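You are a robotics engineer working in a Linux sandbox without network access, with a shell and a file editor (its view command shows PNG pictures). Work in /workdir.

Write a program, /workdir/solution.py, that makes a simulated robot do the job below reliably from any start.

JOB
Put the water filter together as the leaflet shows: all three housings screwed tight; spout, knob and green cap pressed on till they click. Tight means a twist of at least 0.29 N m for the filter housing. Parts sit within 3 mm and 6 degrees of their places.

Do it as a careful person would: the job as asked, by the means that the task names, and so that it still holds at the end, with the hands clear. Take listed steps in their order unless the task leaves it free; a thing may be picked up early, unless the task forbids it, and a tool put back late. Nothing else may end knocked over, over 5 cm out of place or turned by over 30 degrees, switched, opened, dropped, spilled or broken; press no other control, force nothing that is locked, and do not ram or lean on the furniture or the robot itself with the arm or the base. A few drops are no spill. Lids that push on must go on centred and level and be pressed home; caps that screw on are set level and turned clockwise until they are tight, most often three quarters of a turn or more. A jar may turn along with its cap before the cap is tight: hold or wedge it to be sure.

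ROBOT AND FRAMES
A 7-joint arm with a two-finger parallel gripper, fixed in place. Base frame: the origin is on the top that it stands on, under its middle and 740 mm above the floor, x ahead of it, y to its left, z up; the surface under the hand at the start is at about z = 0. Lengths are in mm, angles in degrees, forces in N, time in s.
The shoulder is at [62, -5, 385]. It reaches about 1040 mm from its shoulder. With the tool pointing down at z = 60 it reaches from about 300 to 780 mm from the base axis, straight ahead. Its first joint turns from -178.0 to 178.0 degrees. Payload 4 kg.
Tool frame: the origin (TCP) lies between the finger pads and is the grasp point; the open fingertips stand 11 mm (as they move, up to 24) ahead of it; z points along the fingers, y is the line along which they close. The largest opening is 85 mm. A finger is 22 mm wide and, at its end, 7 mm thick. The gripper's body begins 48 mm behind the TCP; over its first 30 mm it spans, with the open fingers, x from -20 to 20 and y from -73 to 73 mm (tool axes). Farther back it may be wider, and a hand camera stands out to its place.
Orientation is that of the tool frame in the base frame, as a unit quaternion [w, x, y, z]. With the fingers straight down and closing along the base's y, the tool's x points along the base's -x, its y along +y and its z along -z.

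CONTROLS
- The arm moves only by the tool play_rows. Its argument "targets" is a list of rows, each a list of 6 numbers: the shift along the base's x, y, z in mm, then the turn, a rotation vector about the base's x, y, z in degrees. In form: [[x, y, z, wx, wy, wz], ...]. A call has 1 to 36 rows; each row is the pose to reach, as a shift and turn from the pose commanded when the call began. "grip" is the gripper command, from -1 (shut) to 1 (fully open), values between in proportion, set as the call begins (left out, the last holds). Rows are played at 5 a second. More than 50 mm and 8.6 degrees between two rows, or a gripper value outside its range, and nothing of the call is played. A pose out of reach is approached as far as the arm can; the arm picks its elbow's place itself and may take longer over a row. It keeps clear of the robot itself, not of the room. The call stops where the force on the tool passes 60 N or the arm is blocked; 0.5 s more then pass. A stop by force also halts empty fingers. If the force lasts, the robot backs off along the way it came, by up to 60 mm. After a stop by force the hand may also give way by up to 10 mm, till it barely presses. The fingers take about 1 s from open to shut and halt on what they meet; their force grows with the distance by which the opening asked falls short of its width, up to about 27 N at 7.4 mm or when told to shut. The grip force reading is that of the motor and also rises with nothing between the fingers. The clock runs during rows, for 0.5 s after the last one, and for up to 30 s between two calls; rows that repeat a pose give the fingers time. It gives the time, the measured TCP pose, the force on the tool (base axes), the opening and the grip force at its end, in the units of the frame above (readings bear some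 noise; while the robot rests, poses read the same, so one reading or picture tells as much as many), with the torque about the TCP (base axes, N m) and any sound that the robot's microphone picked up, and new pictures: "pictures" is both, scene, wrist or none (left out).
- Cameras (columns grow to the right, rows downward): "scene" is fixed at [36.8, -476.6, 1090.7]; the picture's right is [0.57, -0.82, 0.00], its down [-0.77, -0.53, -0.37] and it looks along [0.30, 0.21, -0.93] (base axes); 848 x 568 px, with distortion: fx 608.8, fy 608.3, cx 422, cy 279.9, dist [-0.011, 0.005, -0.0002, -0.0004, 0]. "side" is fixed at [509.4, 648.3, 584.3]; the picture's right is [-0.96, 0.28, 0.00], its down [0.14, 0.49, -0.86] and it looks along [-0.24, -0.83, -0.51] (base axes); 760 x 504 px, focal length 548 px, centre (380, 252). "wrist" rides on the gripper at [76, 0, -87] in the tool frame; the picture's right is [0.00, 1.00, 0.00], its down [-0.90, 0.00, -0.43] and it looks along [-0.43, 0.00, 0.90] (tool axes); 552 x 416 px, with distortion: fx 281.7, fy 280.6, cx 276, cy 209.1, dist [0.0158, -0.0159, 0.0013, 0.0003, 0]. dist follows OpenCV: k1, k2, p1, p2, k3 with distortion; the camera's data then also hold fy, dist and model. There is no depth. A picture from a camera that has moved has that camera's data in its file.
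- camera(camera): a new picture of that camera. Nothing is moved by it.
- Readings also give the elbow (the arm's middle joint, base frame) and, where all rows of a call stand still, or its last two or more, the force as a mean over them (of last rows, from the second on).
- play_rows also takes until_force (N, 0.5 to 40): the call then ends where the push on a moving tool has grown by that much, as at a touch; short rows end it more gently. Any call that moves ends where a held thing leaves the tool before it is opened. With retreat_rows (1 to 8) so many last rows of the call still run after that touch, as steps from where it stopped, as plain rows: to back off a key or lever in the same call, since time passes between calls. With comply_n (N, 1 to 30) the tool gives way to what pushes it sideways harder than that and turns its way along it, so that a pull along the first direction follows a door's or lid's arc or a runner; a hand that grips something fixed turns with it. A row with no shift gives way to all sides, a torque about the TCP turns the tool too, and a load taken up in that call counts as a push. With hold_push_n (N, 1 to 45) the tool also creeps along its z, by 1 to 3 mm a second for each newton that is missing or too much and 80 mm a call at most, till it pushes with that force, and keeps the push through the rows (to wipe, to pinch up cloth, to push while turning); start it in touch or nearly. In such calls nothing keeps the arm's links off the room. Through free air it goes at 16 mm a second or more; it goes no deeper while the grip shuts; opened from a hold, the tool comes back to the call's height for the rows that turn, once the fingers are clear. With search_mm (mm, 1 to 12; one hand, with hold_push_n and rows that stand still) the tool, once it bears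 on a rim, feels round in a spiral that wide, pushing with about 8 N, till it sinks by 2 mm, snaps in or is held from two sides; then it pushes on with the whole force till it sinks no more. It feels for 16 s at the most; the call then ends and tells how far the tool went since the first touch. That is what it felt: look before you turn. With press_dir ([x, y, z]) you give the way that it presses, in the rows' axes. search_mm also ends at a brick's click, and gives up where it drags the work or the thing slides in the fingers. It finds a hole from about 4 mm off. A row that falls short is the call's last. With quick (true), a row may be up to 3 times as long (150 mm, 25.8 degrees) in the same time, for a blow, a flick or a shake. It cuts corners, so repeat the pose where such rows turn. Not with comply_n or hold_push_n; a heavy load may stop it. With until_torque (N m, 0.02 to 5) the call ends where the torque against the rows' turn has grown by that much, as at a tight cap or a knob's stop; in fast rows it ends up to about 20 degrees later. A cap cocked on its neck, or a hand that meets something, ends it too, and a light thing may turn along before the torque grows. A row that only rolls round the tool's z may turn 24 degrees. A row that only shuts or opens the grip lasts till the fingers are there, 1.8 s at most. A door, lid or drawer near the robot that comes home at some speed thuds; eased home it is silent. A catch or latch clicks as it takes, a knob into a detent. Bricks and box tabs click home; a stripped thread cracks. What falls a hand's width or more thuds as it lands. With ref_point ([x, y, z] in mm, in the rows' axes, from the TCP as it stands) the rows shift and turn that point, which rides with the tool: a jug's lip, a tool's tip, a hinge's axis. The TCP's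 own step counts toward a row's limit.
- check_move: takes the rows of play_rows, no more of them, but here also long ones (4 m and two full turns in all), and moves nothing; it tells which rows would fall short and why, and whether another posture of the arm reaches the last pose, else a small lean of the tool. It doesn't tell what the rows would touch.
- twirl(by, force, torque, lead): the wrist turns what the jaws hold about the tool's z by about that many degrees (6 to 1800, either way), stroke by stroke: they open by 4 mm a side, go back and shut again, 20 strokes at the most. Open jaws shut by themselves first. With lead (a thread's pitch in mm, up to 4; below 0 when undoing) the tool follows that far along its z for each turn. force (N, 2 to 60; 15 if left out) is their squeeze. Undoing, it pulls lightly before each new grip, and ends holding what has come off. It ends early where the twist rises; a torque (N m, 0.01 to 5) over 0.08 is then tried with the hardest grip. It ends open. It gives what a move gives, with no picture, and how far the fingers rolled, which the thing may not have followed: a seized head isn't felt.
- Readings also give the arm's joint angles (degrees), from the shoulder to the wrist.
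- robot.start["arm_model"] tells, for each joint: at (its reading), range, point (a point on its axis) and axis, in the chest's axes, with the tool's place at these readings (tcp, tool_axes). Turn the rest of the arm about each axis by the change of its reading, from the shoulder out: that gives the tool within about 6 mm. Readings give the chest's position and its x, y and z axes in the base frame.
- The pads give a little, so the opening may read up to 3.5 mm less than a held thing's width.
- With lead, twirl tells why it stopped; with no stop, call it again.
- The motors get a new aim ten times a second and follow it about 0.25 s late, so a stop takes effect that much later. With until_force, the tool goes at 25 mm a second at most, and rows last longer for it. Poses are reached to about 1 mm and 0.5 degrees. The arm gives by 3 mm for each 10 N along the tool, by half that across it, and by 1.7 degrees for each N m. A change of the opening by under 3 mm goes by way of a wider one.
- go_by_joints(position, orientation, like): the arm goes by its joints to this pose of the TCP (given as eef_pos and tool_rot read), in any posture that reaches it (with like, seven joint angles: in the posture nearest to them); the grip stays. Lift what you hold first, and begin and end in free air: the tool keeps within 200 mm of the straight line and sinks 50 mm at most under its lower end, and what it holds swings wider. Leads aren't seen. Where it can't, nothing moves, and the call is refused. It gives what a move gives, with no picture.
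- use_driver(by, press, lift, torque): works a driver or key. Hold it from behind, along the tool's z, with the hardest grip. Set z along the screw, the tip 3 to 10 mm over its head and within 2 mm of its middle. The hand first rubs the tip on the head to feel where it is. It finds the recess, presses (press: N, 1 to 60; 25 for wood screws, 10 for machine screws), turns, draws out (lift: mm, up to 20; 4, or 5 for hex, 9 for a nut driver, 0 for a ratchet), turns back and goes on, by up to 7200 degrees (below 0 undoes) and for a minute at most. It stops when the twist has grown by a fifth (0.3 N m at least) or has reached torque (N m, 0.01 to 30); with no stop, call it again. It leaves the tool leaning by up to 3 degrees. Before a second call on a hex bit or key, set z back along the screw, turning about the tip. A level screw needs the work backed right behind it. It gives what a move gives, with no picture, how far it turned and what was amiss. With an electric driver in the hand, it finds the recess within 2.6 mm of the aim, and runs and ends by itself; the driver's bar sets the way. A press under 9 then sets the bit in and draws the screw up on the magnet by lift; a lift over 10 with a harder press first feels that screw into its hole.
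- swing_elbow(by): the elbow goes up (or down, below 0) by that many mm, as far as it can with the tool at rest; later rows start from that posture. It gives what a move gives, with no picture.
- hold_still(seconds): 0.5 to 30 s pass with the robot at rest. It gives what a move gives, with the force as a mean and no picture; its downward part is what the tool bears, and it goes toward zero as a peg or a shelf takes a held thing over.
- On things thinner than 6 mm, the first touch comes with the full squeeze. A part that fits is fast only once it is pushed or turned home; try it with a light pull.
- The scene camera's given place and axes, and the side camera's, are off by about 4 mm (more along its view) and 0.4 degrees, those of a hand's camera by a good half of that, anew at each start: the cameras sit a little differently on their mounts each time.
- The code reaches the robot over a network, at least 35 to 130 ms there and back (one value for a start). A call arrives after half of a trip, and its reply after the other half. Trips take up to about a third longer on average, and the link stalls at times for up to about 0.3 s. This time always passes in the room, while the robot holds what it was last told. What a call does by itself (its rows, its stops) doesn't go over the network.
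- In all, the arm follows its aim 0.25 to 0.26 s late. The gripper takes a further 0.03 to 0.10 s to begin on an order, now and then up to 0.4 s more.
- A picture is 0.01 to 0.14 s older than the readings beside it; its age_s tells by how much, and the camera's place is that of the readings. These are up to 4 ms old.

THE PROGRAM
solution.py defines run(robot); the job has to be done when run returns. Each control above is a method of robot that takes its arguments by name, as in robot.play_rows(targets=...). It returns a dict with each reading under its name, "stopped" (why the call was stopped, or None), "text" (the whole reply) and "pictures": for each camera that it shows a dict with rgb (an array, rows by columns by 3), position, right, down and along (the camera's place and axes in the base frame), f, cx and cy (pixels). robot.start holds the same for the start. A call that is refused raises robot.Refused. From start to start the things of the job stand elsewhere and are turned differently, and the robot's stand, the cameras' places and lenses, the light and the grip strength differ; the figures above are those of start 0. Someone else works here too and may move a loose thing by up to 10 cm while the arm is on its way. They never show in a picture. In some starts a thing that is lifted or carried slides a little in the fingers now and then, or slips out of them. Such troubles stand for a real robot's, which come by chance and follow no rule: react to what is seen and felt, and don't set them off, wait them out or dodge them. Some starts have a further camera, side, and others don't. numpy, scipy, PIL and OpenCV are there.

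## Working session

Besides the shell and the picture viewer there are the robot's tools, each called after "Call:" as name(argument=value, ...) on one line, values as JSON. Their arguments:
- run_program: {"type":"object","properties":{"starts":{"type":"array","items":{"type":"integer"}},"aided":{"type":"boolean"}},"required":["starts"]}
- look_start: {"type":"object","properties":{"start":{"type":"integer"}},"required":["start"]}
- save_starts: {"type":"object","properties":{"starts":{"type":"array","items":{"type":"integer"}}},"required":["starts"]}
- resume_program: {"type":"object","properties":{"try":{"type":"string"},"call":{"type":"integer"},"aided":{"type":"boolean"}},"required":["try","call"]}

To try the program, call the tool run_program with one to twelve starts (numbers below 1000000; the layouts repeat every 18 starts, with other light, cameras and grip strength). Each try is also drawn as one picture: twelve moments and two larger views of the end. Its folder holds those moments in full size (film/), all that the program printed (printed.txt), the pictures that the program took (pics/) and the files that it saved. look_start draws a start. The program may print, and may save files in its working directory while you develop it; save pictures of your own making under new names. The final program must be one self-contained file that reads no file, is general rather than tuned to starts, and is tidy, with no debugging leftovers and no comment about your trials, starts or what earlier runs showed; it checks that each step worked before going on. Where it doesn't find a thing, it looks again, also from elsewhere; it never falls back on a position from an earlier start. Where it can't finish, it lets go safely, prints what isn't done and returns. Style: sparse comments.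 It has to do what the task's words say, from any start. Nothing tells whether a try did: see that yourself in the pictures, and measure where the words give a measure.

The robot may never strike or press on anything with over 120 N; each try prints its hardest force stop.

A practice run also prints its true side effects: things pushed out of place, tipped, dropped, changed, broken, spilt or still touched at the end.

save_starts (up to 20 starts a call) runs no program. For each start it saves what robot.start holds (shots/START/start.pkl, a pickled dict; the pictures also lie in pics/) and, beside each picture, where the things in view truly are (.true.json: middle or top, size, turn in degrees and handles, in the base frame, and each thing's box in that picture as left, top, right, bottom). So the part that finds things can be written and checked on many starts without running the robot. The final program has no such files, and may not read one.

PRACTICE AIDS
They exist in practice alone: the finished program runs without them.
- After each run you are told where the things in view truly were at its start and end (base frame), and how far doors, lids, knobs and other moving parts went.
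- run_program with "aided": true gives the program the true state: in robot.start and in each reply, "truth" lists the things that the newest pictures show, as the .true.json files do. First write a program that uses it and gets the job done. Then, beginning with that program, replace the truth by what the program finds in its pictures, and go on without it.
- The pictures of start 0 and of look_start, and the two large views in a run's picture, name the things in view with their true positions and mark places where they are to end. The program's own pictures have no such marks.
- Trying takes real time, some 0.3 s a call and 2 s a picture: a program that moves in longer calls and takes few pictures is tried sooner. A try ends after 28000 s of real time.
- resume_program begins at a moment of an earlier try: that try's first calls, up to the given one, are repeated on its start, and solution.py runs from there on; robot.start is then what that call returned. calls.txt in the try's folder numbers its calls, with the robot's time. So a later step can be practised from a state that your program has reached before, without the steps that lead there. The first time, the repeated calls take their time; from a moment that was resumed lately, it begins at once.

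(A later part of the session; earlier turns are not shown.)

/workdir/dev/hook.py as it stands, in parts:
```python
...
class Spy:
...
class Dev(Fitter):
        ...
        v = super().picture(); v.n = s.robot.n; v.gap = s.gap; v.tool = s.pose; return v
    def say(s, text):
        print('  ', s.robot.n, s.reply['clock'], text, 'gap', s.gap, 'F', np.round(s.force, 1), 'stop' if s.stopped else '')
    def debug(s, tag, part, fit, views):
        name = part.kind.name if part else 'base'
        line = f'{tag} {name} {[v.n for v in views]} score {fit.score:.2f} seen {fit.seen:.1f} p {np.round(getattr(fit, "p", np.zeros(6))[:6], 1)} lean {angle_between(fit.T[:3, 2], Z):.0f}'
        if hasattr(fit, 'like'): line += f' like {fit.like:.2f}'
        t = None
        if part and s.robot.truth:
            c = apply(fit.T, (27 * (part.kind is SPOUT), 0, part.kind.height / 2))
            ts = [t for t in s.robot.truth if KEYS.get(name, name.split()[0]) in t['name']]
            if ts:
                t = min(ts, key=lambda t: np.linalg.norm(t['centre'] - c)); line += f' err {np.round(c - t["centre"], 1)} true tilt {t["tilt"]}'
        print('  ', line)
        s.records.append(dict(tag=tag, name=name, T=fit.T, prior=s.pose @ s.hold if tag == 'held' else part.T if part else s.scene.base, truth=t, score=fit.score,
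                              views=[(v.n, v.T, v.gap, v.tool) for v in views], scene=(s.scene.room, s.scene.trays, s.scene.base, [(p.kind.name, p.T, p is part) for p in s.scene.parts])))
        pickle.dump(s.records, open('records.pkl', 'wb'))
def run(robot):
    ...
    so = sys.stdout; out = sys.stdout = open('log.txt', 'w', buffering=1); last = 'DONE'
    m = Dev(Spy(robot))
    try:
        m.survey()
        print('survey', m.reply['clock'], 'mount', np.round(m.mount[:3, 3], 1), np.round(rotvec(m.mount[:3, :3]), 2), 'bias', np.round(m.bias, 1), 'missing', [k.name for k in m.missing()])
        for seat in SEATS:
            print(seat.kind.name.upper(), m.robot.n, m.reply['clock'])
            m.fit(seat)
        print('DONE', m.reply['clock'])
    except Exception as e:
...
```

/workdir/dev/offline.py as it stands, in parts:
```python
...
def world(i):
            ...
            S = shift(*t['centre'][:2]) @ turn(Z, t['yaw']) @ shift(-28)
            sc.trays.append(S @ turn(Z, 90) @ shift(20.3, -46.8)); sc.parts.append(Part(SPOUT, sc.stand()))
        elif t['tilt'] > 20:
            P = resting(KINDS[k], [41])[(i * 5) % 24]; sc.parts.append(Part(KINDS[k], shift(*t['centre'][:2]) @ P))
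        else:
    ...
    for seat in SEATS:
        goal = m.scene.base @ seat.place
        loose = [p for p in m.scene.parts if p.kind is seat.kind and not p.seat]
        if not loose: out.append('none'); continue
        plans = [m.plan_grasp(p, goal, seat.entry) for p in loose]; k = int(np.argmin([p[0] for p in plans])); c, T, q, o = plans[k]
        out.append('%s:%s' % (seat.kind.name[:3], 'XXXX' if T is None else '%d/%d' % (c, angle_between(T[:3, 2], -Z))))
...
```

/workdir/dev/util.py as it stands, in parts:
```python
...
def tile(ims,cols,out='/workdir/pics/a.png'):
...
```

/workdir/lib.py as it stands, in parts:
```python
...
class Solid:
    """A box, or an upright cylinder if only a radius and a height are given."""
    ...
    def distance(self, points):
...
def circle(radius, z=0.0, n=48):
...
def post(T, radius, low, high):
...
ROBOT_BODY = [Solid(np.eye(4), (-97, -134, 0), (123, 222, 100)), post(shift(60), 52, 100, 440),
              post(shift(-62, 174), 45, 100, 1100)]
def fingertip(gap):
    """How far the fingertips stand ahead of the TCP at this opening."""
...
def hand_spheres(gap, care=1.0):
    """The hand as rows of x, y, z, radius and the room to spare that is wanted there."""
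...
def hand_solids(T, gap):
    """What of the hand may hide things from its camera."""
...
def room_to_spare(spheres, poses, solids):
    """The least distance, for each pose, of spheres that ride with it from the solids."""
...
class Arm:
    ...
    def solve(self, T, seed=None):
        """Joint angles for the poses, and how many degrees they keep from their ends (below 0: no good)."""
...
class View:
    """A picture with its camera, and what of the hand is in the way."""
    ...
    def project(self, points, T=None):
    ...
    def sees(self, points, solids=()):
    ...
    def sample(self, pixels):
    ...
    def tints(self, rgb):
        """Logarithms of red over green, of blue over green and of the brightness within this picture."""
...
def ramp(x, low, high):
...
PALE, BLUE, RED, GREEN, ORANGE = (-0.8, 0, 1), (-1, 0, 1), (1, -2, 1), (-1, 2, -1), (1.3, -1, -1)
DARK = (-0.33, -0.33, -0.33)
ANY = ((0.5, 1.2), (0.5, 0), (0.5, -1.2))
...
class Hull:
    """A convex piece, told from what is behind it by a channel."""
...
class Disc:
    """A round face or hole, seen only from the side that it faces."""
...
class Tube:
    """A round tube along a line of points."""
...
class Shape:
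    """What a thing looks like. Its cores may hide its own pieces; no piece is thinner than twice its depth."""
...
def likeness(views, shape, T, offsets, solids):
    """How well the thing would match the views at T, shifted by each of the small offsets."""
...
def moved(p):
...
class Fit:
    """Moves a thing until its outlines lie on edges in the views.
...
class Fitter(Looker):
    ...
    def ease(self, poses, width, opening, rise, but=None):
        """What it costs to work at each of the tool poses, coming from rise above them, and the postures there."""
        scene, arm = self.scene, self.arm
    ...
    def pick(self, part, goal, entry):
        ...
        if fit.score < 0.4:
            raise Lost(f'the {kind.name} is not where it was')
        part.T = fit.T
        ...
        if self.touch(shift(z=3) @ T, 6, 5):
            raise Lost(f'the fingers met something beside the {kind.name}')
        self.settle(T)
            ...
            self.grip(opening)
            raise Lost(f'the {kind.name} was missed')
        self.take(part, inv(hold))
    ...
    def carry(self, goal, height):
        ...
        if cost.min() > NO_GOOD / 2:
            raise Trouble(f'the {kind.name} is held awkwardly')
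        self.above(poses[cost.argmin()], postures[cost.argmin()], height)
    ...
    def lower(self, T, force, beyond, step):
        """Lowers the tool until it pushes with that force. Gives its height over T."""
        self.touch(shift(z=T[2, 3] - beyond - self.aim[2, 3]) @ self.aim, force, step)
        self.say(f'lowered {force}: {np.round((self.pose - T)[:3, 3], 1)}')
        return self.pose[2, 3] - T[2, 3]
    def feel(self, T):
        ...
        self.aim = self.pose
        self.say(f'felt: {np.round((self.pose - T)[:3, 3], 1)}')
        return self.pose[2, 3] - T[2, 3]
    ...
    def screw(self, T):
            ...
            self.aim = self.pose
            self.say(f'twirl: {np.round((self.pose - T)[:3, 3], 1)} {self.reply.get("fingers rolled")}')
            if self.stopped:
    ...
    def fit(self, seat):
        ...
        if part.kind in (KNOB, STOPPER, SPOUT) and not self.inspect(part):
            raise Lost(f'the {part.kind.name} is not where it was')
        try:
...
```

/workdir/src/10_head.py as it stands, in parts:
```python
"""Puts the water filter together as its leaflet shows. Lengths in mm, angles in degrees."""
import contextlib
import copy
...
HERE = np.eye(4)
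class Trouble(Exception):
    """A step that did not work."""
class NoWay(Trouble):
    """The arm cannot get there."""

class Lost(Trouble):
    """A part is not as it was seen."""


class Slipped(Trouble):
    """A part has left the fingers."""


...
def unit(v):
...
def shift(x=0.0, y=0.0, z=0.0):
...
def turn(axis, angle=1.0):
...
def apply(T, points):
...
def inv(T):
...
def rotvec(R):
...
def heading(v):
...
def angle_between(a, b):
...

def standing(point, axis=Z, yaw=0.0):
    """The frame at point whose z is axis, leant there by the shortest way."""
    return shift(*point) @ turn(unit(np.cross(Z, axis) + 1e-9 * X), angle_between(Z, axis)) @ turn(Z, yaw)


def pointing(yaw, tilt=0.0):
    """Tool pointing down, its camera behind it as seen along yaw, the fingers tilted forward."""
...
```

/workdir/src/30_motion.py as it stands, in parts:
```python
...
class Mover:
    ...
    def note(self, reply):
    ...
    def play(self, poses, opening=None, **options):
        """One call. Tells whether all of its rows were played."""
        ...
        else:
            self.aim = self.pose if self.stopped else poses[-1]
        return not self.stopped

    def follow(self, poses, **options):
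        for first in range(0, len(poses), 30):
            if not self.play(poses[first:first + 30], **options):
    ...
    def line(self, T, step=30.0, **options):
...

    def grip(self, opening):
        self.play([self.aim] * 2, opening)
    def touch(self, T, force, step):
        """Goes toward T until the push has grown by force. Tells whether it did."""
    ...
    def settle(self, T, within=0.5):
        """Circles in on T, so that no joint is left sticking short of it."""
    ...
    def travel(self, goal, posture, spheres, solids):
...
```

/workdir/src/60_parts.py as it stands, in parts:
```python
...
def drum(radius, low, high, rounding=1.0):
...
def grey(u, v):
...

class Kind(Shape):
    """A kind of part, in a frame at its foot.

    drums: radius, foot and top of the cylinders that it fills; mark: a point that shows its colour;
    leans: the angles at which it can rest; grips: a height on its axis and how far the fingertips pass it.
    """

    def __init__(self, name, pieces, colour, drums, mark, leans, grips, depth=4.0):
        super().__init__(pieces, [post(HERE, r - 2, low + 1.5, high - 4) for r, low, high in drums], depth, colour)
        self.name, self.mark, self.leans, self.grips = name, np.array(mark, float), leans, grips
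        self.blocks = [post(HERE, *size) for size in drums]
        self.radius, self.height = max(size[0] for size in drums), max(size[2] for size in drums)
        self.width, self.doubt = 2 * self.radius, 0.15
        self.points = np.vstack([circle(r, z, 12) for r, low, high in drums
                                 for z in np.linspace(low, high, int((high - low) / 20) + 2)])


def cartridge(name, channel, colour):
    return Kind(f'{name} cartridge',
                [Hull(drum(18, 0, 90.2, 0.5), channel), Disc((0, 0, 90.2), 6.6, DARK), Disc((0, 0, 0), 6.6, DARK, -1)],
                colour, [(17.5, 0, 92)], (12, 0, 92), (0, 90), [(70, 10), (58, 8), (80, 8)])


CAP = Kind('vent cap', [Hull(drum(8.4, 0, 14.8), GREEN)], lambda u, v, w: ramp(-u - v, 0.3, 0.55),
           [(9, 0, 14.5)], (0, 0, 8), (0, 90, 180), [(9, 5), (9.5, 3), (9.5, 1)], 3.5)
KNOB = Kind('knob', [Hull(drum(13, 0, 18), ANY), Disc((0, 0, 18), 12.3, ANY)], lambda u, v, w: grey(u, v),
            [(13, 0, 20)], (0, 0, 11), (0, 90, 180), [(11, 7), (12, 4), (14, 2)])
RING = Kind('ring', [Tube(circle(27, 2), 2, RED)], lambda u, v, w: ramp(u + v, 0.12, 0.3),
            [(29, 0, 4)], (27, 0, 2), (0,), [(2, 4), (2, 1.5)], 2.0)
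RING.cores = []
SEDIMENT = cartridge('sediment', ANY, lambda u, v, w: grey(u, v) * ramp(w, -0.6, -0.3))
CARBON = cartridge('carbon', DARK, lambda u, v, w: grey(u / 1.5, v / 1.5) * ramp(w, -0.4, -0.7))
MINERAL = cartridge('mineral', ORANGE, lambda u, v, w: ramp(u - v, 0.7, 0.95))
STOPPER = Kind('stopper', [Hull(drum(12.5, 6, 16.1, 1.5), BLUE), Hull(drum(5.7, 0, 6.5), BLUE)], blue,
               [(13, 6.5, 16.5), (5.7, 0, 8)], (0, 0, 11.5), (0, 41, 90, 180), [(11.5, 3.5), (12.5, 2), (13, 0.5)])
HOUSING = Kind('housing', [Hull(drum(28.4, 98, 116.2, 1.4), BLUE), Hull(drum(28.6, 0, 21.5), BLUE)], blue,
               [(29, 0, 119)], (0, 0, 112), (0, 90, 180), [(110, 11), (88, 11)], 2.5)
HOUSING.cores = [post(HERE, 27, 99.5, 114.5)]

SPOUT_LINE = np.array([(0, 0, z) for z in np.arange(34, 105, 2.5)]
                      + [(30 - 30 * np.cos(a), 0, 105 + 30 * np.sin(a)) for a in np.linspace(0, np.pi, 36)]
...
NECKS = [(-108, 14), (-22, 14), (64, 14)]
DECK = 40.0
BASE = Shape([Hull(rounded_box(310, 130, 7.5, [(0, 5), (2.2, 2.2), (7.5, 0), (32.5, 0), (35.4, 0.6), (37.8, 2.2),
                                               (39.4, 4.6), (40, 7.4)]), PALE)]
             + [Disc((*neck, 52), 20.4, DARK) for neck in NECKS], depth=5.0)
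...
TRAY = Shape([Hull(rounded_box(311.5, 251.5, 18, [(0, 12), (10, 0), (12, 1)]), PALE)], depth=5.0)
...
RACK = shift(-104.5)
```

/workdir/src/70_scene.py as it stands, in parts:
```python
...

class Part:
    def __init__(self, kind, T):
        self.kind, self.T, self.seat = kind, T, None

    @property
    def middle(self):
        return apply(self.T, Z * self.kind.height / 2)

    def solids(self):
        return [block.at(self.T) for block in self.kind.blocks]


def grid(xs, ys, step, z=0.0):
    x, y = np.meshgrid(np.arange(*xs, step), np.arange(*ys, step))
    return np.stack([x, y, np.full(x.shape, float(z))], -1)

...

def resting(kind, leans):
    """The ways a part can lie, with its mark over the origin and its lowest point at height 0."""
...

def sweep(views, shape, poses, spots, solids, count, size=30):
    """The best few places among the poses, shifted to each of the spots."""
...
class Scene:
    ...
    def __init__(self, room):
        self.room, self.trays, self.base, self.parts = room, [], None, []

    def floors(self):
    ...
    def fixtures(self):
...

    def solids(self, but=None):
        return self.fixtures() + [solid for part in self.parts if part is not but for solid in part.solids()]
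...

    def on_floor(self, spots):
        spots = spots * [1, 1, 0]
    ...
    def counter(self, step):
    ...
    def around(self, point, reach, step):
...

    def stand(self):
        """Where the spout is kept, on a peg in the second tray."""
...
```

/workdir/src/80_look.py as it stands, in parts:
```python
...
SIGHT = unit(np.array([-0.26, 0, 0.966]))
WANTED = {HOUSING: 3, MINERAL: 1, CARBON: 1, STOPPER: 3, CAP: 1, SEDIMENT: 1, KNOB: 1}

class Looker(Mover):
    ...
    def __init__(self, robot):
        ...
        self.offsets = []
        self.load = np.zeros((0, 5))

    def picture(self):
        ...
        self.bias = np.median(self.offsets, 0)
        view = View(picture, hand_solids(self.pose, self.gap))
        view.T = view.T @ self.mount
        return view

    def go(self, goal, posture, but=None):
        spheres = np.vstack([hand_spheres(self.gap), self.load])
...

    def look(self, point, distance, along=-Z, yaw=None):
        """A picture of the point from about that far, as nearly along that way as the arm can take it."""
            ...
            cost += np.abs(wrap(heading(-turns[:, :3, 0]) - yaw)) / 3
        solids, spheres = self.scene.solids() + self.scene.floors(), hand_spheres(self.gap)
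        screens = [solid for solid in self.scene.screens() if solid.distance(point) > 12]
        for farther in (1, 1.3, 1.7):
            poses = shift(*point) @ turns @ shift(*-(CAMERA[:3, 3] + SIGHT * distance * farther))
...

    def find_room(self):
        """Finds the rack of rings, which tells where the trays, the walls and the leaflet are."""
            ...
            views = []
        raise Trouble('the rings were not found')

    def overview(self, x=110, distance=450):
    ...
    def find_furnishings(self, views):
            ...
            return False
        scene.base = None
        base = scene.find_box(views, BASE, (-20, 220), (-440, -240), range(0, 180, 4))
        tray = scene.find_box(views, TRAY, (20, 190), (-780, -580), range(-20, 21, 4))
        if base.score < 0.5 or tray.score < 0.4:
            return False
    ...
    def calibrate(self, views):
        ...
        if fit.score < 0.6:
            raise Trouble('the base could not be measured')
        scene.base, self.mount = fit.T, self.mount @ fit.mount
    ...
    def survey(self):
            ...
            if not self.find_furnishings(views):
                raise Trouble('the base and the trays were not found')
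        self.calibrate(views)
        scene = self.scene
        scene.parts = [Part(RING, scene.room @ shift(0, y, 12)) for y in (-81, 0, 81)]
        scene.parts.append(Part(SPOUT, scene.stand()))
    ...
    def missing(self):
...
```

View /workdir/pics/a.png

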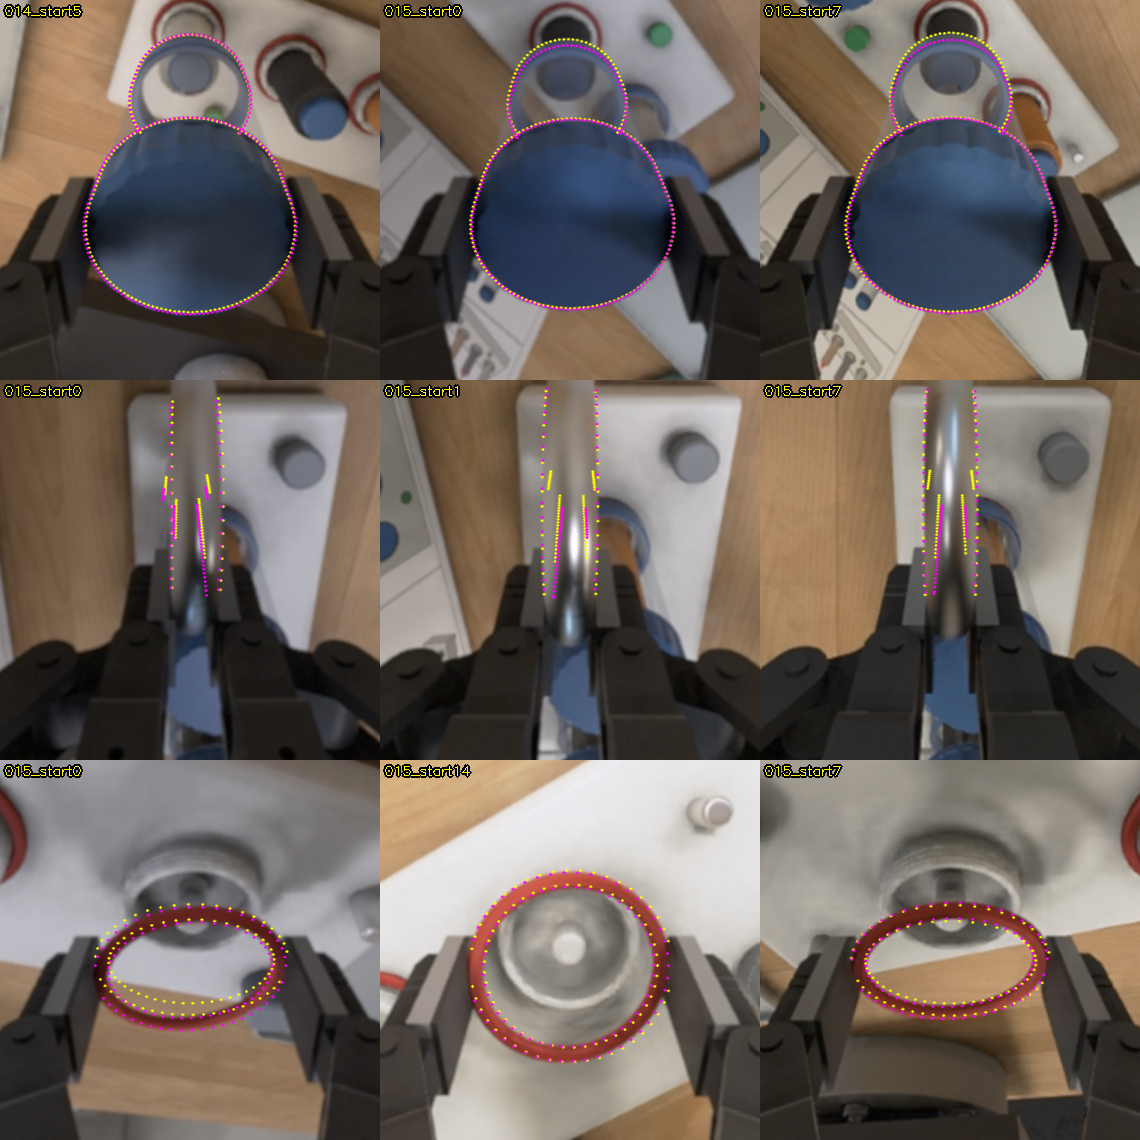

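```bash
cd /workdir && mkdir -p old && cp -r src old/src_015 && python3 - <<'E'
def sub(f, a, b, n=1):
    s=open(f).read(); assert s.count(a)>=1, (f, a); open(f,'w').write(s.replace(a,b) if n==0 else s.replace(a,b,n))
f='src/10_head.py'
sub(f,'''class Lost(Trouble):
    """A part is not as it was seen."""


class Slipped(Trouble):
    """A part has left the fingers."""
''','''class Hopeless(Exception):
    """Something that another try will not mend."""
''')
sub(f,'''def standing(point, axis=Z, yaw=0.0):
    """The frame at point whose z is axis, leant there by the shortest way."""
    return shift(*point) @ turn(unit(np.cross(Z, axis) + 1e-9 * X), angle_between(Z, axis)) @ turn(Z, yaw)
''','''def lean_of(T):
    return angle_between(T[:3, 2], Z)
''')
f='src/30_motion.py'
sub(f,'''            self.aim = self.pose if self.stopped else poses[-1]
        return not self.stopped
''','''            self.aim = self.pose if self.stopped else poses[-1]
        if 'left the tool' in self.stopped:
            raise Trouble('a part slipped out of the fingers')
        return not self.stopped
''')
sub(f,'''    def grip(self, opening):''','''    def rise(self, height, step=20.0):
        self.line(shift(z=height) @ self.aim, step)

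    def grip(self, opening):''')
f='src/60_parts.py'
s=open(f).read()
a=s.index('class Kind(Shape):'); b=s.index('NECKS = ')
s=s[:a]+'''class Kind(Shape):
    """A kind of part, in a frame at its foot.

    drums: radius, foot and top of the cylinders that it fills; mark: a point that shows its colour when it stands;
    falls: the leans at which it can rest after a fall; grips: a height on its axis and how far the fingertips pass it.
    """

    def __init__(self, name, pieces, colour, drums, mark, falls, grips, depth=4.0):
        super().__init__(pieces, [post(HERE, r - 2, low + 1.5, high - 4) for r, low, high in drums], depth, colour)
        self.name, self.mark, self.falls, self.grips = name, np.array(mark, float), falls, grips
        self.blocks = [post(HERE, *size) for size in drums]
        self.radius, self.height = max(size[0] for size in drums), max(size[2] for size in drums)
        self.width, self.doubt, self.leans, self.hole = 2 * self.radius, 0.15, (0,), None
        self.points = np.vstack([circle(r, z, 12) for r, low, high in drums
                                 for z in np.linspace(low, high, int((high - low) / 20) + 2)])


def cartridge(name, channel, colour):
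    return Kind(f'{name} cartridge',
                [Hull(drum(18, 0, 90.2, 0.5), channel), Disc((0, 0, 90.2), 6.6, DARK), Disc((0, 0, 0), 6.6, DARK, -1)],
                colour, [(17.5, 0, 92)], (12, 0, 92), (0, 90), [(70, 10), (58, 8), (80, 8)])


def hole(radius):
    return Shape([Disc((0, 0, 0), radius, DARK, -1)], depth=2.0)


CAP = Kind('vent cap', [Hull(drum(8.4, 0, 14.8), GREEN)], lambda u, v, w: ramp(-u - v, 0.3, 0.55),
           [(9, 0, 14.5)], (0, 0, 8), (0, 90), [(9, 5), (9.5, 3), (9.5, 1), (5, 3)], 3.5)
KNOB = Kind('knob', [Hull(drum(13, 0.5, 18), ANY), Disc((0, 0, 18), 12.3, ANY)], lambda u, v, w: grey(u, v),
            [(13, 0, 20)], (0, 0, 11), (0, 90), [(11, 7), (12, 4), (14, 2), (7, 4)])
CAP.hole, KNOB.hole = hole(5.5), hole(3.5)
RING = Kind('ring', [Tube(circle(27, 2), 2, RED)], lambda u, v, w: ramp(u + v, 0.12, 0.3),
            [(29, 0, 4)], (27, 0, 2), (0,), [(2, 4), (2, 1.5)], 2.0)
RING.cores = []
SEDIMENT = cartridge('sediment', ANY, lambda u, v, w: grey(u, v) * ramp(w, -0.6, -0.3))
CARBON = cartridge('carbon', DARK, lambda u, v, w: grey(u / 1.5, v / 1.5) * ramp(w, -0.4, -0.7))
MINERAL = cartridge('mineral', ORANGE, lambda u, v, w: ramp(u - v, 0.7, 0.95))
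CARTRIDGES = (SEDIMENT, CARBON, MINERAL)
STOPPER = Kind('stopper', [Hull(drum(12.5, 6, 16.1, 1.5), BLUE), Hull(drum(5.7, 0, 6.5), BLUE)], blue,
               [(13, 6.5, 16.5), (5.7, 0, 8)], (0, 0, 11.5), (0, 41, 90, 180), [(11.5, 3.5), (12.5, 2), (13, 0.5)])
STOPPER.leans = (0, 41)
HOUSING = Kind('housing', [Hull(drum(28.4, 98, 116.2, 1.4), BLUE), Hull(drum(28.6, 0, 21.5), BLUE)], blue,
               [(29, 0, 119)], (0, 0, 112), (0, 90, 180), [(110, 11), (88, 11), (12, 11)], 2.5)
HOUSING.cores = [post(HERE, 27, 99.5, 114.5)]

SPOUT_LINE = np.array([(0, 0, z) for z in np.arange(34, 105, 2.5)]
                      + [(30 - 30 * np.cos(a), 0, 105 + 30 * np.sin(a)) for a in np.linspace(0, np.pi, 36)]
                      + [(60, 0, z) for z in np.arange(102.5, 90, -2.5)])
SPOUT = Kind('spout', [Tube(SPOUT_LINE, 5.1, ANY), Hull(drum(10.5, 0, 30), ANY)], None,
             [(10.5, 0, 30), (5.5, 30, 112)], (0, 0, 15), (90, -90), [(102, 10), (58, 4)], 3.0)
SPOUT.blocks += [Solid(HERE, (0, -5.5, 105), (65, 5.5, 141)), post(shift(60), 6, 88, 110)]
SPOUT.cores += [Solid(shift(*point), (-3, -3, -3), (3, 3, 3)) for point in SPOUT_LINE[32::3]]
SPOUT.points = np.vstack([SPOUT.points, SPOUT_LINE[28::5]])
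SPOUT.height, SPOUT.width = 141, 10.5
SEDIMENT.doubt = KNOB.doubt = SPOUT.doubt = 0.35

'''+s[b:]
open(f,'w').write(s)

f='src/70_scene.py'
sub(f,'''class Part:
    def __init__(self, kind, T):
        self.kind, self.T, self.seat = kind, T, None

    @property
    def middle(self):
        return apply(self.T, Z * self.kind.height / 2)
''','''class Part:
    """A part: lost while it is not where it was thought to be, upset once it may lie in any way."""

    def __init__(self, kind, T, lost=False):
        self.kind, self.T, self.seat = kind, T, None
        self.lost, self.upset = lost, False

    @property
    def middle(self):
        return apply(self.T, Z * self.kind.height / 2)

    @property
    def leans(self):
        return self.kind.falls if self.upset else self.kind.leans
''')
s=open(f).read()
a=s.index('def resting(kind'); b=s.index('def sweep(')
s=s[:a]+'''def grounded(kind, T, point):
    """A part turned like T, with that point of it over the origin and its lowest one at height 0."""
    return shift(*-apply(T, point)[:2], -apply(T, kind.points)[:, 2].min()) @ T


def resting(kind, lean):
    """The poses in which a part can rest at that lean, and the point over the origin that shows its colour."""
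    mark = kind.mark if lean == 0 else kind.pieces[0].cloud.mean(0)
    yaws = [0] if lean % 180 == 0 else np.arange(0, 180 if kind in (CAP, *CARTRIDGES) else 360, min(15, 600 / kind.height))
    poses = [grounded(kind, turn(Z, yaw) @ turn(X, lean), mark) for yaw in yaws]
    if kind is RING:
        poses = [shift(z=height) @ poses[0] for height in (4, 0, 8)]
    return poses, apply(poses[0], mark)


def flipped(kind, T):
    return T @ shift(z=kind.pieces[0].cloud[:, 2].max()) @ turn(X, 180)


'''+s[b:]
a=s.index('    def solids(self, but=None):'); b=s.index('    def on_floor(')
s=s[:a]+'''    def others(self, but):
        return [part for part in self.parts if part is not but and not part.lost]

    def solids(self, but=None):
        return self.fixtures() + [solid for part in self.others(but) for solid in part.solids()]

    def screens(self, but=None):
        """What may hide a part."""
        return ROBOT_BODY + self.fixtures() + [solid for part in self.others(but) if part.kind is not RING
                                               for solid in part.solids()]

    def move_base(self, T):
        for part in self.parts:
            if part.seat:
                part.T = T @ inv(self.base) @ part.T
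        self.base = T

'''+s[b:]
a=s.index('    def stand(self):')
s=s[:a]+'''    def free_spot(self, part, foot):
        """A roomy place near the part, at an easy distance from the robot's foot."""
        spots = self.on_floor(apply(self.room, grid((-120, 230), (-850, 100), 15).reshape(-1, 3)))
        room = np.min([solid.distance(spots + 10 * Z) for solid in self.solids(part) + ROBOT_BODY], 0)
        awkward = np.abs(np.linalg.norm((spots - foot)[:, :2], axis=1) - 450)
        return spots[np.argmin(0.1 * np.linalg.norm(spots - part.middle, axis=1) + 2 * np.maximum(85 - room, 0)
                               + 0.5 * np.maximum(awkward - 70, 0))]

    def spout_stand(self):
        """Where the spout is kept, on a peg in the second tray."""
        flip = 180 * (self.trays[1][:3, 0] @ self.room[:3, 0] < 0)
        return self.trays[1] @ turn(Z, flip) @ shift(-20.3, 46.8, 3) @ turn(Z, -90) @ turn(Y, 1.5)

    def has_room(self, part, T):
        points = apply(T, np.vstack([part.kind.points, Z * part.kind.height / 2]))
        return all(solid.distance(points).min() > -4 for solid in self.solids(part)) and all(
            np.linalg.norm(other.middle - points[-1]) > 10 for other in self.others(part))

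    def shows(self, part, views):
        """Tells whether the views leave it likely that the part is where it was."""
        fit = Fit(views, part.kind, part.T, (2, 2, 0), self.screens(part), shift(*part.middle))
        return fit.seen < 0.55 or fit.score > 0.3

    def place_room(self, views):
        fit = Fit(views, TRAY, self.room @ inv(RACK), (10, 10, 0, 0, 0, 4), ROBOT_BODY, reaches=(12, 8, 4, 2))
        if fit.score > 0.5:
            self.room, self.trays[:1] = fit.T @ RACK, [fit.T]
        return fit.score > 0.5

    def judge(self, part, views, T, leeway, reaches=(4, 2.5, 2)):
        """Fits the part from T. The worth of the fit tells how much that is like it."""
        kind, screens = part.kind, self.screens(part)
        fit = Fit(views, kind, T, leeway, screens, shift(*apply(T, Z * kind.height / 2)), reaches)
        fit.worth = fit.score * likeness(views, kind, fit.T, np.zeros((1, 3)), screens)[0]
        return fit

    def candidates(self, part, views, spots):
        """Fits of the likeliest places for a part, the best first."""
        kind, screens, found = part.kind, self.screens(part), []
        for lean in part.leans:
            poses, mark = resting(kind, lean)
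            marks = spots + mark
            good = np.ones(len(spots), bool)
            if kind.colour:
                seen = np.array([view.sees(marks) for view in views])
                shown = np.array([kind.colour(*view.tints(view.sample(view.project(marks)))) > 0.5 for view in views])
                good = (seen & shown).any(0)
                seen = np.array([view.sees(marks[good], screens) for view in views])
                good[good] = (seen & shown[:, good]).sum(0) > (0 if kind is RING else 0.55) * seen.sum(0)
            for solid in self.solids(part) + ROBOT_BODY:
                near = good & (solid.distance(marks) < kind.radius + kind.height)
                if len(poses) == 1:
                    good[near] = solid.distance(spots[near, None] + apply(poses[0], kind.points)).min(1) > -4
                good[near] &= solid.distance(marks[near]) > -4 * (kind is RING)
            found += sweep(views, kind, poses, spots[good], screens, 8)
        fits = [self.judge(part, views, T, (3, 3, 0) if abs(T[2, 2]) > 0.99 and kind is not RING else ANY_WAY)
                for _, T in sorted(found, key=lambda entry: -entry[0])[:12]]
        return sorted((fit for fit in fits if self.has_room(part, fit.T)), key=lambda fit: -fit.worth)


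ANY_WAY = (3, 3, 2, 5, 5, 10)


def find_box(views, shape, spots, yaws, screens, flips=(0, 180)):
    """The best fit of a tray or the base with its middle at one of the spots."""
    places = sweep(views, Shape(shape.pieces[:1], depth=5), [turn(Z, yaw) for yaw in yaws], spots, screens, 3, 100)
    return max((Fit(views, shape, T @ turn(Z, flip), (6, 6, 0, 0, 0, 3), screens) for _, T in places for flip in flips),
               key=lambda fit: fit.score)
'''
open(f,'w').write(s)

f='src/80_look.py'
s=open(f).read()
s=s.replace('''        self.load = np.zeros((0, 5))
''','''        self.held, self.hold = None, HERE
''')
s=s.replace('''        view = View(picture, hand_solids(self.pose, self.gap))
''','''        if self.held:
            self.held.T = self.pose @ self.hold
        view = View(picture, hand_solids(self.pose, self.gap))
''')
a=s.index('    def go(self'); b=s.index('    def look(self')
s=s[:a]+'''    def spheres(self):
        load = apply(self.hold, self.held.kind.points) if self.held else np.zeros((0, 3))
        return np.vstack([hand_spheres(self.gap), np.c_[load, np.full((len(load), 2), 3)]])

    def obstacles(self):
        return self.scene.solids(self.held) + self.scene.floors()

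    def go(self, goal, posture):
        self.travel(goal, posture, self.spheres(), self.obstacles())

'''+s[b:]
s=s.replace('''        solids, spheres = self.scene.solids() + self.scene.floors(), hand_spheres(self.gap)
        screens = [solid for solid in self.scene.screens() if solid.distance(point) > 12]
''','''        solids, spheres = self.obstacles(), self.spheres()
        screens = [solid for solid in self.scene.screens(self.held) if solid.distance(point) > 12]
''')
s=s.replace('''    def find_room(self):''','''    def look_round(self, point, distance, slant, turns=(0, -110), first=None):
        """Pictures of the point from several sides."""
        first = heading(self.aim[:3, 3] - point) if first is None else first
        ways = [apply(turn(Z, first + yaw), (-slant, 0, -1)) for yaw in turns]
        return [view for way in ways for view in self.look(point, distance, way, heading(way))]

    def find_room(self):''')
s=s.replace("raise Trouble('the rings were not found')","raise Hopeless('the rings were not found')")
s=s.replace('''        scene.base = None
        base = scene.find_box(views, BASE, (-20, 220), (-440, -240), range(0, 180, 4))
        tray = scene.find_box(views, TRAY, (20, 190), (-780, -580), range(-20, 21, 4))
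''','''        base, tray = (find_box(views, shape, apply(scene.room, grid(xs, ys, 6).reshape(-1, 3)),
                               heading(scene.room[:3, 0]) + np.arange(-yaw, yaw + 1, 4), scene.screens())
                      for shape, xs, ys, yaw in ((BASE, (-20, 220), (-440, -240), 90), (TRAY, (20, 190), (-780, -580), 20)))
''')
s=s.replace("raise Trouble('the base and","raise Hopeless('the base and").replace("raise Trouble('the base could","raise Hopeless('the base could")
a=s.index('        scene.parts = [Part(RING')
s=s[:a]+'''        scene.stand = scene.spout_stand()
        scene.parts = [Part(RING, scene.room @ shift(0, y, 12)) for y in (-81, 0, 81)] + [Part(SPOUT, scene.stand)]
        scene.parts += [Part(kind, scene.trays[kind in (HOUSING, CAP, KNOB)], lost=True) for kind in WANTED]
        for x in (0, 230, None):
            self.gather(views)
            if x is None or not any(part.lost for part in scene.parts):
                return
            views = views + self.overview(x, 380)

    def gather(self, views):
        """Gives the lost parts the places at which the views show them."""
        scene, fits = self.scene, {}
        for part in [part for part in scene.parts if part.lost]:
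            if part.kind not in fits:
                fits[part.kind] = scene.candidates(part, views, scene.counter(3.5))
            for fit in fits[part.kind]:
                if part.lost and fit.worth > part.kind.doubt and scene.has_room(part, fit.T):
                    part.T, part.lost = fit.T, False

    def measure_base(self, x=0.0):
        """Measures the base anew, and looks for it if it has been moved."""
        scene = self.scene
        point = apply(scene.base, (x, 0, DECK))
        views = self.look_round(point, 290, 0.35, (0, 180), heading(scene.base[:3, 1]))
        fit = Fit(views, BASE, scene.base, (5, 5, 0, 0, 0, 3), scene.screens(), reaches=(10, 6, 3, 2))
        self.debug('base', None, fit, views)
        if fit.score < 0.55:
            wide = views + self.look_round(point, 450, 0.2)
            spots = scene.base[:3, 3] + grid((-120, 121), (-120, 121), 6).reshape(-1, 3)
            fit = find_box(wide, BASE, spots, heading(scene.base[:3, 0]) + np.arange(-44, 45, 4), ROBOT_BODY, (0,))
            if fit.score < 0.4:
                raise Trouble('the base was not found')
            scene.move_base(fit.T)
            views = self.look_round(apply(scene.base, (x, 0, DECK)), 290, 0.35, (0, 180), heading(scene.base[:3, 1]))
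            fit = Fit(views, BASE, scene.base, (5, 5, 0, 0, 0, 3), scene.screens())
        scene.move_base(fit.T)
        return views

    def inspect(self, part, perches=()):
        """Looks closely at a part to learn how it lies, on a floor or at one of the perches. Tells whether it is there."""
        kind, scene = part.kind, self.scene
        first = heading(part.T[:3, 0]) + 55 if kind is SPOUT else None
        part.lost = False
        views = self.look_round(part.middle, 175 + 0.5 * kind.height, 0.8 if part.upset else 0.7,
                                (0, -90, 180, 90) if part.upset else (0, -110), first)
        fits = [scene.judge(part, views, T, ANY_WAY, (10, 6, 3, 2)) for T in perches or [part.T]]
        if views and kind is not SPOUT:
            for fit in fits:
                fit.worth -= 0.15
            fits += scene.candidates(part, views, scene.around(part.middle, 12 + max(kind.height / 2, kind.mark[0]), 2))
        fit = max(fits, key=lambda fit: fit.worth)
        self.debug('inspect', part, fit, views)
        part.lost = fit.worth < kind.doubt
        if not part.lost:
            part.T = self.right_way_up(part, fit.T, views) if part.upset else fit.T
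        return not part.lost

    def right_way_up(self, part, T, views):
        """Tells the ends of a part apart by its hole."""
        kind = part.kind
        if kind.hole:
            this, other = (likeness(views, kind.hole, P, np.zeros((1, 3)), self.scene.screens(part))[0]
                           for P in (T, flipped(kind, T)))
            self.say(f'hole {this:.2f} {other:.2f}')
            if other > max(this, 0.25):
                return flipped(kind, T)
        return T

    def find_again(self, part):
        """Looks for a lost part near where it was, then all over the counter."""
        scene, kind = self.scene, part.kind
        last, refuted = part.T, []
        place = part.middle * [1, 1, 0]
        views = self.look_round(place, 340, 0.3, (0, 120))
        for other in scene.others(part):
            self.doubt(other, views)
        for reach in (130, 300, None, None):
            spots = scene.around(place, reach, 3) if reach else scene.counter(3.5)
            for fit in scene.candidates(part, views, spots)[:4] if views else []:
                part.T = fit.T
                self.debug('again', part, fit, views)
                if fit.worth > 0.6 * kind.doubt and all(np.linalg.norm(part.middle - p) > 15 for p in refuted):
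                    refuted.append(part.middle)
                    if self.inspect(part):
                        return
            part.upset = part.upset or reach != 300
            views += self.look_round(place, 480, 0.4, (0, 120, 240)) if reach == 130 else self.overview(0 if reach else 200, 420)
        part.T = last
        raise Hopeless(f'the {kind.name} was not found')

    def doubt(self, part, views):
        """Takes a part for lost if the views do not show it, nor, for a fitted one, a closer look."""
        scene = self.scene
        if scene.shows(part, views) or part.seat and scene.shows(part, self.look_round(part.middle, 230, 0.5)):
            return
        self.say(f'DOUBT {part.kind.name}')
        part.lost, part.upset, part.seat = True, part.upset or bool(part.seat), None
'''
s=s.replace("WANTED = {HOUSING: 3, MINERAL: 1, CARBON: 1, STOPPER: 3, CAP: 1, SEDIMENT: 1, KNOB: 1}","WANTED = 3 * [HOUSING] + [MINERAL, CARBON] + 3 * [STOPPER] + [CAP, SEDIMENT, KNOB]")
open(f,'w').write(s)
sub('src/70_scene.py','self.room, self.trays, self.base, self.parts = room, [], None, []','self.room, self.trays, self.parts = room, [], []\n        self.base = self.stand = None')
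E
cat > src/90_job.py <<'E'


# ---------------------------------------------------------------- handling the parts

YAWS = np.arange(0, 360, 10)
NO_GOOD = 1e4
Grasp = collections.namedtuple('Grasp', 'cost T posture opening hold')


class Handler(Looker):
    """Picks parts up, carries them and puts them down."""

    def ease(self, poses, width, opening, rise, but):
        """What it costs to work at each of the tool poses, coming from rise above them, and the postures there."""
        scene, arm = self.scene, self.arm
        cost, postures = np.full(len(poses), NO_GOOD), np.zeros((len(poses), 7))
        tilt = np.degrees(np.arccos(np.clip(-poses[:, 2, 2], -1, 1)))
        good = (tilt < 56) & (np.abs(poses[:, 2, 1]) < 0.2)
        good[good] = room_to_spare(hand_spheres(width), poses[good], scene.floors()) > 0.3
        poses, solids = poses[good], scene.solids(but) + ROBOT_BODY
        if not len(poses):
            return cost, postures
        low, spare = arm.solve(poses)
        high, spare_high = arm.solve(shift(z=rise) @ poses, low)
        spare = np.minimum(spare, spare_high)
        room, free = (np.min([room_to_spare(hand_spheres(gap, care), shift(z=up) @ poses, solids)
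                              for gap, up in states], 0)
                      for care, states in ((0.3, [(width, 0), (opening, 0), (opening, rise / 3)]),
                                           (1.0, [(opening, 4), (opening, rise)])))
        links = np.minimum(*(arm.room(q, scene.solids(but)) for q in (low, high)))
        free = np.minimum(free, links)
        cost[good] = (tilt[good] + 60 * np.abs(poses[:, 2, 1]) + 2 * np.maximum(15 - spare, 0)
                      + 0.02 * np.abs(low - self.joints).max(1)
                      + 8 * np.maximum(2.5 - room, 0) + 8 * np.maximum(6 - free, 0) + 0.2 * np.maximum(25 - free, 0)
                      + NO_GOOD * ((spare < 0) | (np.minimum(room, links) < 0.4)))
        postures[good] = low
        return cost, postures

    def plan_grasp(self, part, goals, entry):
        """The best grasp on a part with which it can also be put at one of the goals, if there is any."""
        kind, best = part.kind, Grasp(NO_GOOD / 2, None, None, None, None)
        upright = max(lean_of(part.T), lean_of(goals[0])) < 8
        pitches = np.arange(-45, 46, 7.5) if upright else np.arange(-180, 180, 7.5)
        sides, spins = ((0, 180, 90, 270), [0]) if kind is SPOUT else ([0], YAWS)
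        turns = np.array([pointing(side, pitch) for side in sides for pitch in pitches])
        spins = np.array([turn(Z, spin) for spin in spins])
        for rank, (height, depth) in enumerate(kind.grips):
            if best.cost <= 20 * rank:
                break
            tools = shift(z=height) @ turns @ shift(z=depth - fingertip(kind.width))
            tools = tools[room_to_spare(hand_spheres(kind.width + 4, 0.3), tools, kind.blocks) > 0.5]
            there = self.ease((goals[:, None] @ tools).reshape(-1, 4, 4), kind.width, kind.width + 8, entry + 25, part)
            there = there[0].reshape(len(goals), -1).min(0) + 20 * rank
            if kind is SPOUT:
                there += 60 * (tools[:, 0, 0] > 0.5)  # The arch would hide the foot from the camera.
            tools, there = tools[there < NO_GOOD / 2], there[there < NO_GOOD / 2]
            poses = (part.T @ spins[:, None] @ tools).reshape(-1, 4, 4)
            for extra, spread in ((0, 16), (25, 8)):
                if len(tools) and best.cost > extra + there.min():
                    cost, postures = self.ease(poses, kind.width, kind.width + spread, 60, part)
                    cost += np.tile(there, len(spins)) + extra
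                    k = cost.argmin()
                    if cost[k] < best.cost:
                        best = Grasp(cost[k], poses[k], postures[k], kind.width + spread, inv(tools[k % len(tools)]))
        return None if best.T is None else best

    def above(self, T, posture, height):
        T = shift(z=height) @ T
        self.go(T, self.arm.solve(T, posture)[0][0])

    def gripping(self, kind):
        return kind.width - 6 < self.gap < kind.width + 4

    def pick(self, part, grasp, lift=45):
        kind, scene = part.kind, self.scene
        self.grip(grasp.opening)
        top = apply(part.T, kind.points)[:, 2].max()
        self.above(grasp.T, grasp.posture, top + 22 - apply(grasp.T, Z * fingertip(grasp.opening))[2])
        view = self.picture()
        fit = Fit([view], kind, part.T, (3, 3, 0, 0, 0, 3 * (lean_of(part.T) % 175 > 20)), scene.screens(part),
                  shift(*part.middle), (10, 6, 3, 2))
        self.debug('hover', part, fit, [view])
        if fit.score < 0.4:
            part.lost = True
            raise Trouble(f'the {kind.name} is not where it was')
        T = fit.T @ inv(part.T) @ grasp.T
        part.T = fit.T
        for other in scene.others(part):
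            if not other.seat and np.linalg.norm(other.middle - part.middle) < 170 and not scene.shows(other, [view]):
                self.say(f'NEIGHBOUR {other.kind.name}')
        self.line(shift(z=self.aim[2, 3] - T[2, 3]) @ T)
        part.lost = True
        if self.touch(shift(z=3) @ T, 6, 5):
            raise Trouble(f'the fingers met something beside the {kind.name}')
        self.settle(T)
        self.grip(0)
        self.say('shut')
        if not self.gripping(kind):
            self.grip(grasp.opening)
            raise Trouble(f'the {kind.name} was missed')
        self.held, self.hold, part.lost = part, grasp.hold, False
        self.rise(lift, 15)

    def measure_hold(self, view):
        """Sees whether the part has slid in the fingers, and takes note of it. Tells whether it has."""
        kind, T = self.held.kind, self.pose @ self.hold
        if not self.gripping(kind):
            raise Trouble(f'the {kind.name} slipped out of the fingers')
        pads = self.pose @ shift(z=fingertip(kind.width) - 8)
        offsets = grid((-12, 12.1), (-12, 12.1), 2).reshape(-1, 3) @ pads[:3, [0, 2, 1]].T
        guesses = []
        for angle in np.arange(-32, 33, 4.0):
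            turned = pads @ turn(Y, angle) @ inv(pads) @ T
            like = likeness([view], kind, turned, offsets, ()) - 0.004 * np.linalg.norm(offsets, axis=1)
            guesses.append((like.max() - 0.002 * abs(angle), shift(*offsets[like.argmax()]) @ turned))
        guesses = [T] + [guess for _, guess in sorted(guesses, key=lambda entry: -entry[0])[:5]]
        same = Fit([view], kind, T, (0.3, 0.3, 0.3, 0.2, 0.2), axes=pads, reaches=(3, 2))
        slid = max((Fit([view], kind, guess, (3, 0.4, 3, 3 if kind is RING else 0.5, 4), axes=pads, reaches=(9, 5, 3, 2))
                    for guess in guesses), key=lambda fit: fit.score - 0.003 * angle_between(fit.T[:3, 2], T[:3, 2]))
        self.debug('held', self.held, slid, [view], f'same {same.score:.2f}')
        if slid.score < same.score + 0.12 or np.linalg.norm(apply(slid.T - T, kind.points), axis=1).max() < 2.5:
            return False
        self.hold = inv(self.pose) @ slid.T
        self.say(f'SLID {np.round((slid.T - T)[:3, 3], 1)}')
        return True

    def carry(self, goals, height):
        """Brings the held part over one of the goals. Gives the tool pose that puts it there, and a view."""
        part, kind = self.held, self.held.kind
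        for _ in range(4):
            poses = goals @ inv(self.hold)
            cost, postures = self.ease(poses, kind.width, kind.width + 8, height, part)
            if cost.min() > NO_GOOD / 2:
                raise NoWay(f'the {kind.name} is held awkwardly')
            self.above(poses[cost.argmin()], postures[cost.argmin()], height)
            view = self.picture()
            if not self.measure_hold(view):
                return poses[cost.argmin()], view
        raise Trouble(f'the {kind.name} keeps sliding in the fingers')

    def lower(self, T, force, beyond, step):
        """Lowers the tool until it pushes with that force. Gives its height over T."""
        self.touch(shift(z=T[2, 3] - beyond - self.aim[2, 3]) @ self.aim, force, step)
        self.say(f'lowered {force}: {np.round((self.pose - T)[:3, 3], 1)}')
        return self.pose[2, 3] - T[2, 3]

    def lead_in(self, T, entry):
        """Lowers the held part onto a peg or into a hole, feeling for it if need be. Tells whether it went in."""
        self.settle(shift(z=entry + 4) @ T)
        height = self.lower(T, 3, 1, 1.2)
        if 0.55 * entry < height < entry + 3.5:
            self.play([self.aim] * 8, hold_push_n=8, search_mm=4, press_dir=[0, 0, -1])
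            self.aim = self.pose
            height = self.pose[2, 3] - T[2, 3]
            self.say(f'felt: {np.round((self.pose - T)[:3, 3], 1)}')
        return height < 0.55 * entry

    def release(self):
        part, self.held = self.held, None
        part.T = self.pose @ self.hold
        self.grip(part.kind.width + 8)
        if part.kind is SPOUT:
            self.line(self.aim @ shift(z=-60), 20)
        else:
            self.rise(45)

    def rests(self, part, *turns):
        """Poses at a free spot for a part turned in these ways."""
        kind = part.kind
        if kind is SPOUT and lean_of(turns[0]) < 1:
            return np.array([shift(*self.scene.stand[:3, 3]) @ turn(Z, yaw) for yaw in YAWS])
        spot = shift(*self.scene.free_spot(part, self.arm.foot))
        return np.array([spot @ turn(Z, yaw) @ grounded(kind, T, Z * kind.height / 2) for T in turns for yaw in YAWS])

    def set_down(self, goals):
        part = self.held
        T, _ = self.carry(goals, 35)
        if part.kind is SPOUT and lean_of(goals[0]) < 1:
            if not self.lead_in(T, 16):
                self.rise(25)
                raise Trouble('the spout did not go onto its stand')
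        else:
            self.lower(T, 3, 6, 2)
        self.release()
        part.upset = lean_of(part.T) > 8
        self.inspect(part)

    def put_aside(self):
        """Puts the held part down upright, or else as it is held."""
        part = self.held
        try:
            self.set_down(self.rests(part, HERE))
        except NoWay:
            self.set_down(self.rests(part, self.aim @ self.hold))


# ---------------------------------------------------------------- the job

class Seat:
    """Where a part's foot is put on the base, from how far above that it is led in, and how far it sinks afterwards."""

    def __init__(self, kind, x, y, z, entry, push=0, clicks=False, sink=0):
        self.kind, self.place, self.entry = kind, shift(x, y, z), entry
        self.push, self.clicks, self.sink = push, clicks, sink

    def goals(self, base):
        return np.array([base @ self.place @ turn(Z, yaw) for yaw in ([0] if self.kind is SPOUT else YAWS)])

    def home(self, base):
        return base @ self.place @ shift(z=-self.sink)


SEATS = [Seat(CAP, -65, -44, DECK, 9, 17, True), Seat(KNOB, 122, -36, DECK, 10, 17, True),
         *(Seat(RING, *neck, DECK + 6.5, 6, sink=6.5) for neck in NECKS),
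         *(Seat(kind, *neck, DECK, 18, 10) for kind, neck in zip(CARTRIDGES, NECKS)),
         *(Seat(STOPPER, *neck, 125.3, 7, 12) for neck in NECKS),
         *(Seat(HOUSING, *neck, 52, 90, sink=7.5) for neck in NECKS),
         Seat(SPOUT, 126, 30, DECK, 18, 17, True)]


class Fitter(Handler):
    """Fits the parts in the leaflet's order."""

    def open_seats(self):
        taken = [part.seat for part in self.scene.parts] if self.scene else []
        return [seat for seat in SEATS if seat not in taken]

    def base_has_moved(self, seat, view):
        scene = self.scene
        fit = Fit([view], BASE, scene.base, (3, 3, 0, 0, 0, 1.5), scene.screens(), reaches=(10, 6, 3, 2))
        self.debug('base', None, fit, [view])
        return fit.seen > 0.12 and (fit.score < 0.5 or np.linalg.norm(apply(fit.T - scene.base, seat.place[:3, 3])) > 2)

    def press_on(self, seat, T, extra):
        self.sounds.clear()
        if not self.lead_in(T, seat.entry):
            return False
        height = self.lower(T, seat.push + extra, 7, 0.6)
        if seat.clicks:
            return 'snap' in self.sounds
        return -5 < height < 0.55 * seat.entry

    def set_on_neck(self, T):
        """Lowers a housing over its cartridge. Tells whether it came down onto the neck."""
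        if self.touch(shift(z=12) @ T, 4, 3):
            return False
        self.settle(shift(z=7) @ T)
        return self.lower(T, 4, 6, 1) < 4.5

    def screw_down(self, part, seat):
        """Screws a housing that stands on its neck tight."""
        height, depth = HOUSING.grips[0]
        self.held = None
        part.T, part.lost, part.upset = self.scene.base @ seat.place, True, True
        self.grip(HOUSING.width + 12)
        T = (shift(*part.T[:3, 3]) @ shift(z=height) @ pointing(heading(-self.aim[:3, 0]))
             @ shift(z=depth - fingertip(HOUSING.width)))
        self.line(T, 10)
        self.settle(T)
        rolled = 0
        for _ in range(4):
            self.note(self.robot.twirl(by=720, force=25, torque=0.4, lead=3))
            self.aim = self.pose
            rolled += self.reply['fingers rolled']
            self.say(f'twirl: {np.round((self.pose - T)[:3, 3], 1)} {self.reply.get("fingers rolled")}')
            if 'torque asked for' in self.stopped:
                break
        tight = 'torque asked for' in self.stopped
        if tight and rolled < 600:
            tight = False
            self.note(self.robot.twirl(by=-rolled - 180, force=25, lead=-3))
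            self.aim = self.pose
        self.grip(HOUSING.width + 12)
        self.rise(45)
        if not tight:
            raise Trouble('a housing did not come tight')

    def insert(self, seat):
        part, kind, scene = self.held, seat.kind, self.scene
        for attempt in range(3):
            T, view = self.carry(seat.goals(scene.base), seat.entry + 20)
            if attempt == 1 or self.base_has_moved(seat, view):
                self.measure_base(seat.place[0, 3] / 2)
                T, view = self.carry(seat.goals(scene.base), seat.entry + 20)
            if kind is RING:
                self.settle(shift(z=seat.entry + 4) @ T)
                self.lower(T, 3, 0, 1.5)
                break
            if self.set_on_neck(T) if kind is HOUSING else self.press_on(seat, T, 3 * attempt):
                break
            self.rise(T[2, 3] + seat.entry + 20 - self.aim[2, 3], 15)
        else:
            raise Trouble(f'the {kind.name} did not go on')
        self.sounds.clear()
        if kind is HOUSING:
            self.screw_down(part, seat)
        else:
            self.release()
        part.T, part.seat, part.lost, part.upset = seat.home(scene.base), seat, False, False
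        views = self.measure_base(seat.place[0, 3] / 2) if kind is HOUSING else [self.picture()]
        if 'pop' in self.sounds or not (self.sits(part, views) or self.sits(part, self.look_round(part.middle, 230, 0.6))):
            part.seat, part.lost, part.upset = None, True, True
            raise Trouble(f'the {kind.name} does not sit right')

    def sits(self, part, views):
        kind = part.kind
        leeway = (1, 1, 2, 3, 3, 0) if kind is RING else (1, 1, 2, 0, 0, 3 * (kind is SPOUT))
        fit = Fit(views, kind, part.T, leeway, self.scene.screens(part))
        self.debug('seated', part, fit, views)
        off = inv(part.T) @ fit.T
        return fit.score > 0.4 and np.linalg.norm(off[:3, 3]) < 2.7 and np.linalg.norm(rotvec(off[:3, :3])) < 5

    def on_seat(self, part):
        """The seat that a loose part is at, if any."""
        return next((seat for seat in self.open_seats() if seat.kind is part.kind and np.linalg.norm(
            (self.scene.base @ seat.place)[:2, 3] - part.middle[:2]) < 20), None)

    def look_for(self, part):
        """Finds a lost part, which may have stayed on its seat or on its stand."""
        scene, seat = self.scene, self.on_seat(part)
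        self.grip(85)
        if seat:
            home = seat.home(scene.base)
            part.T = home
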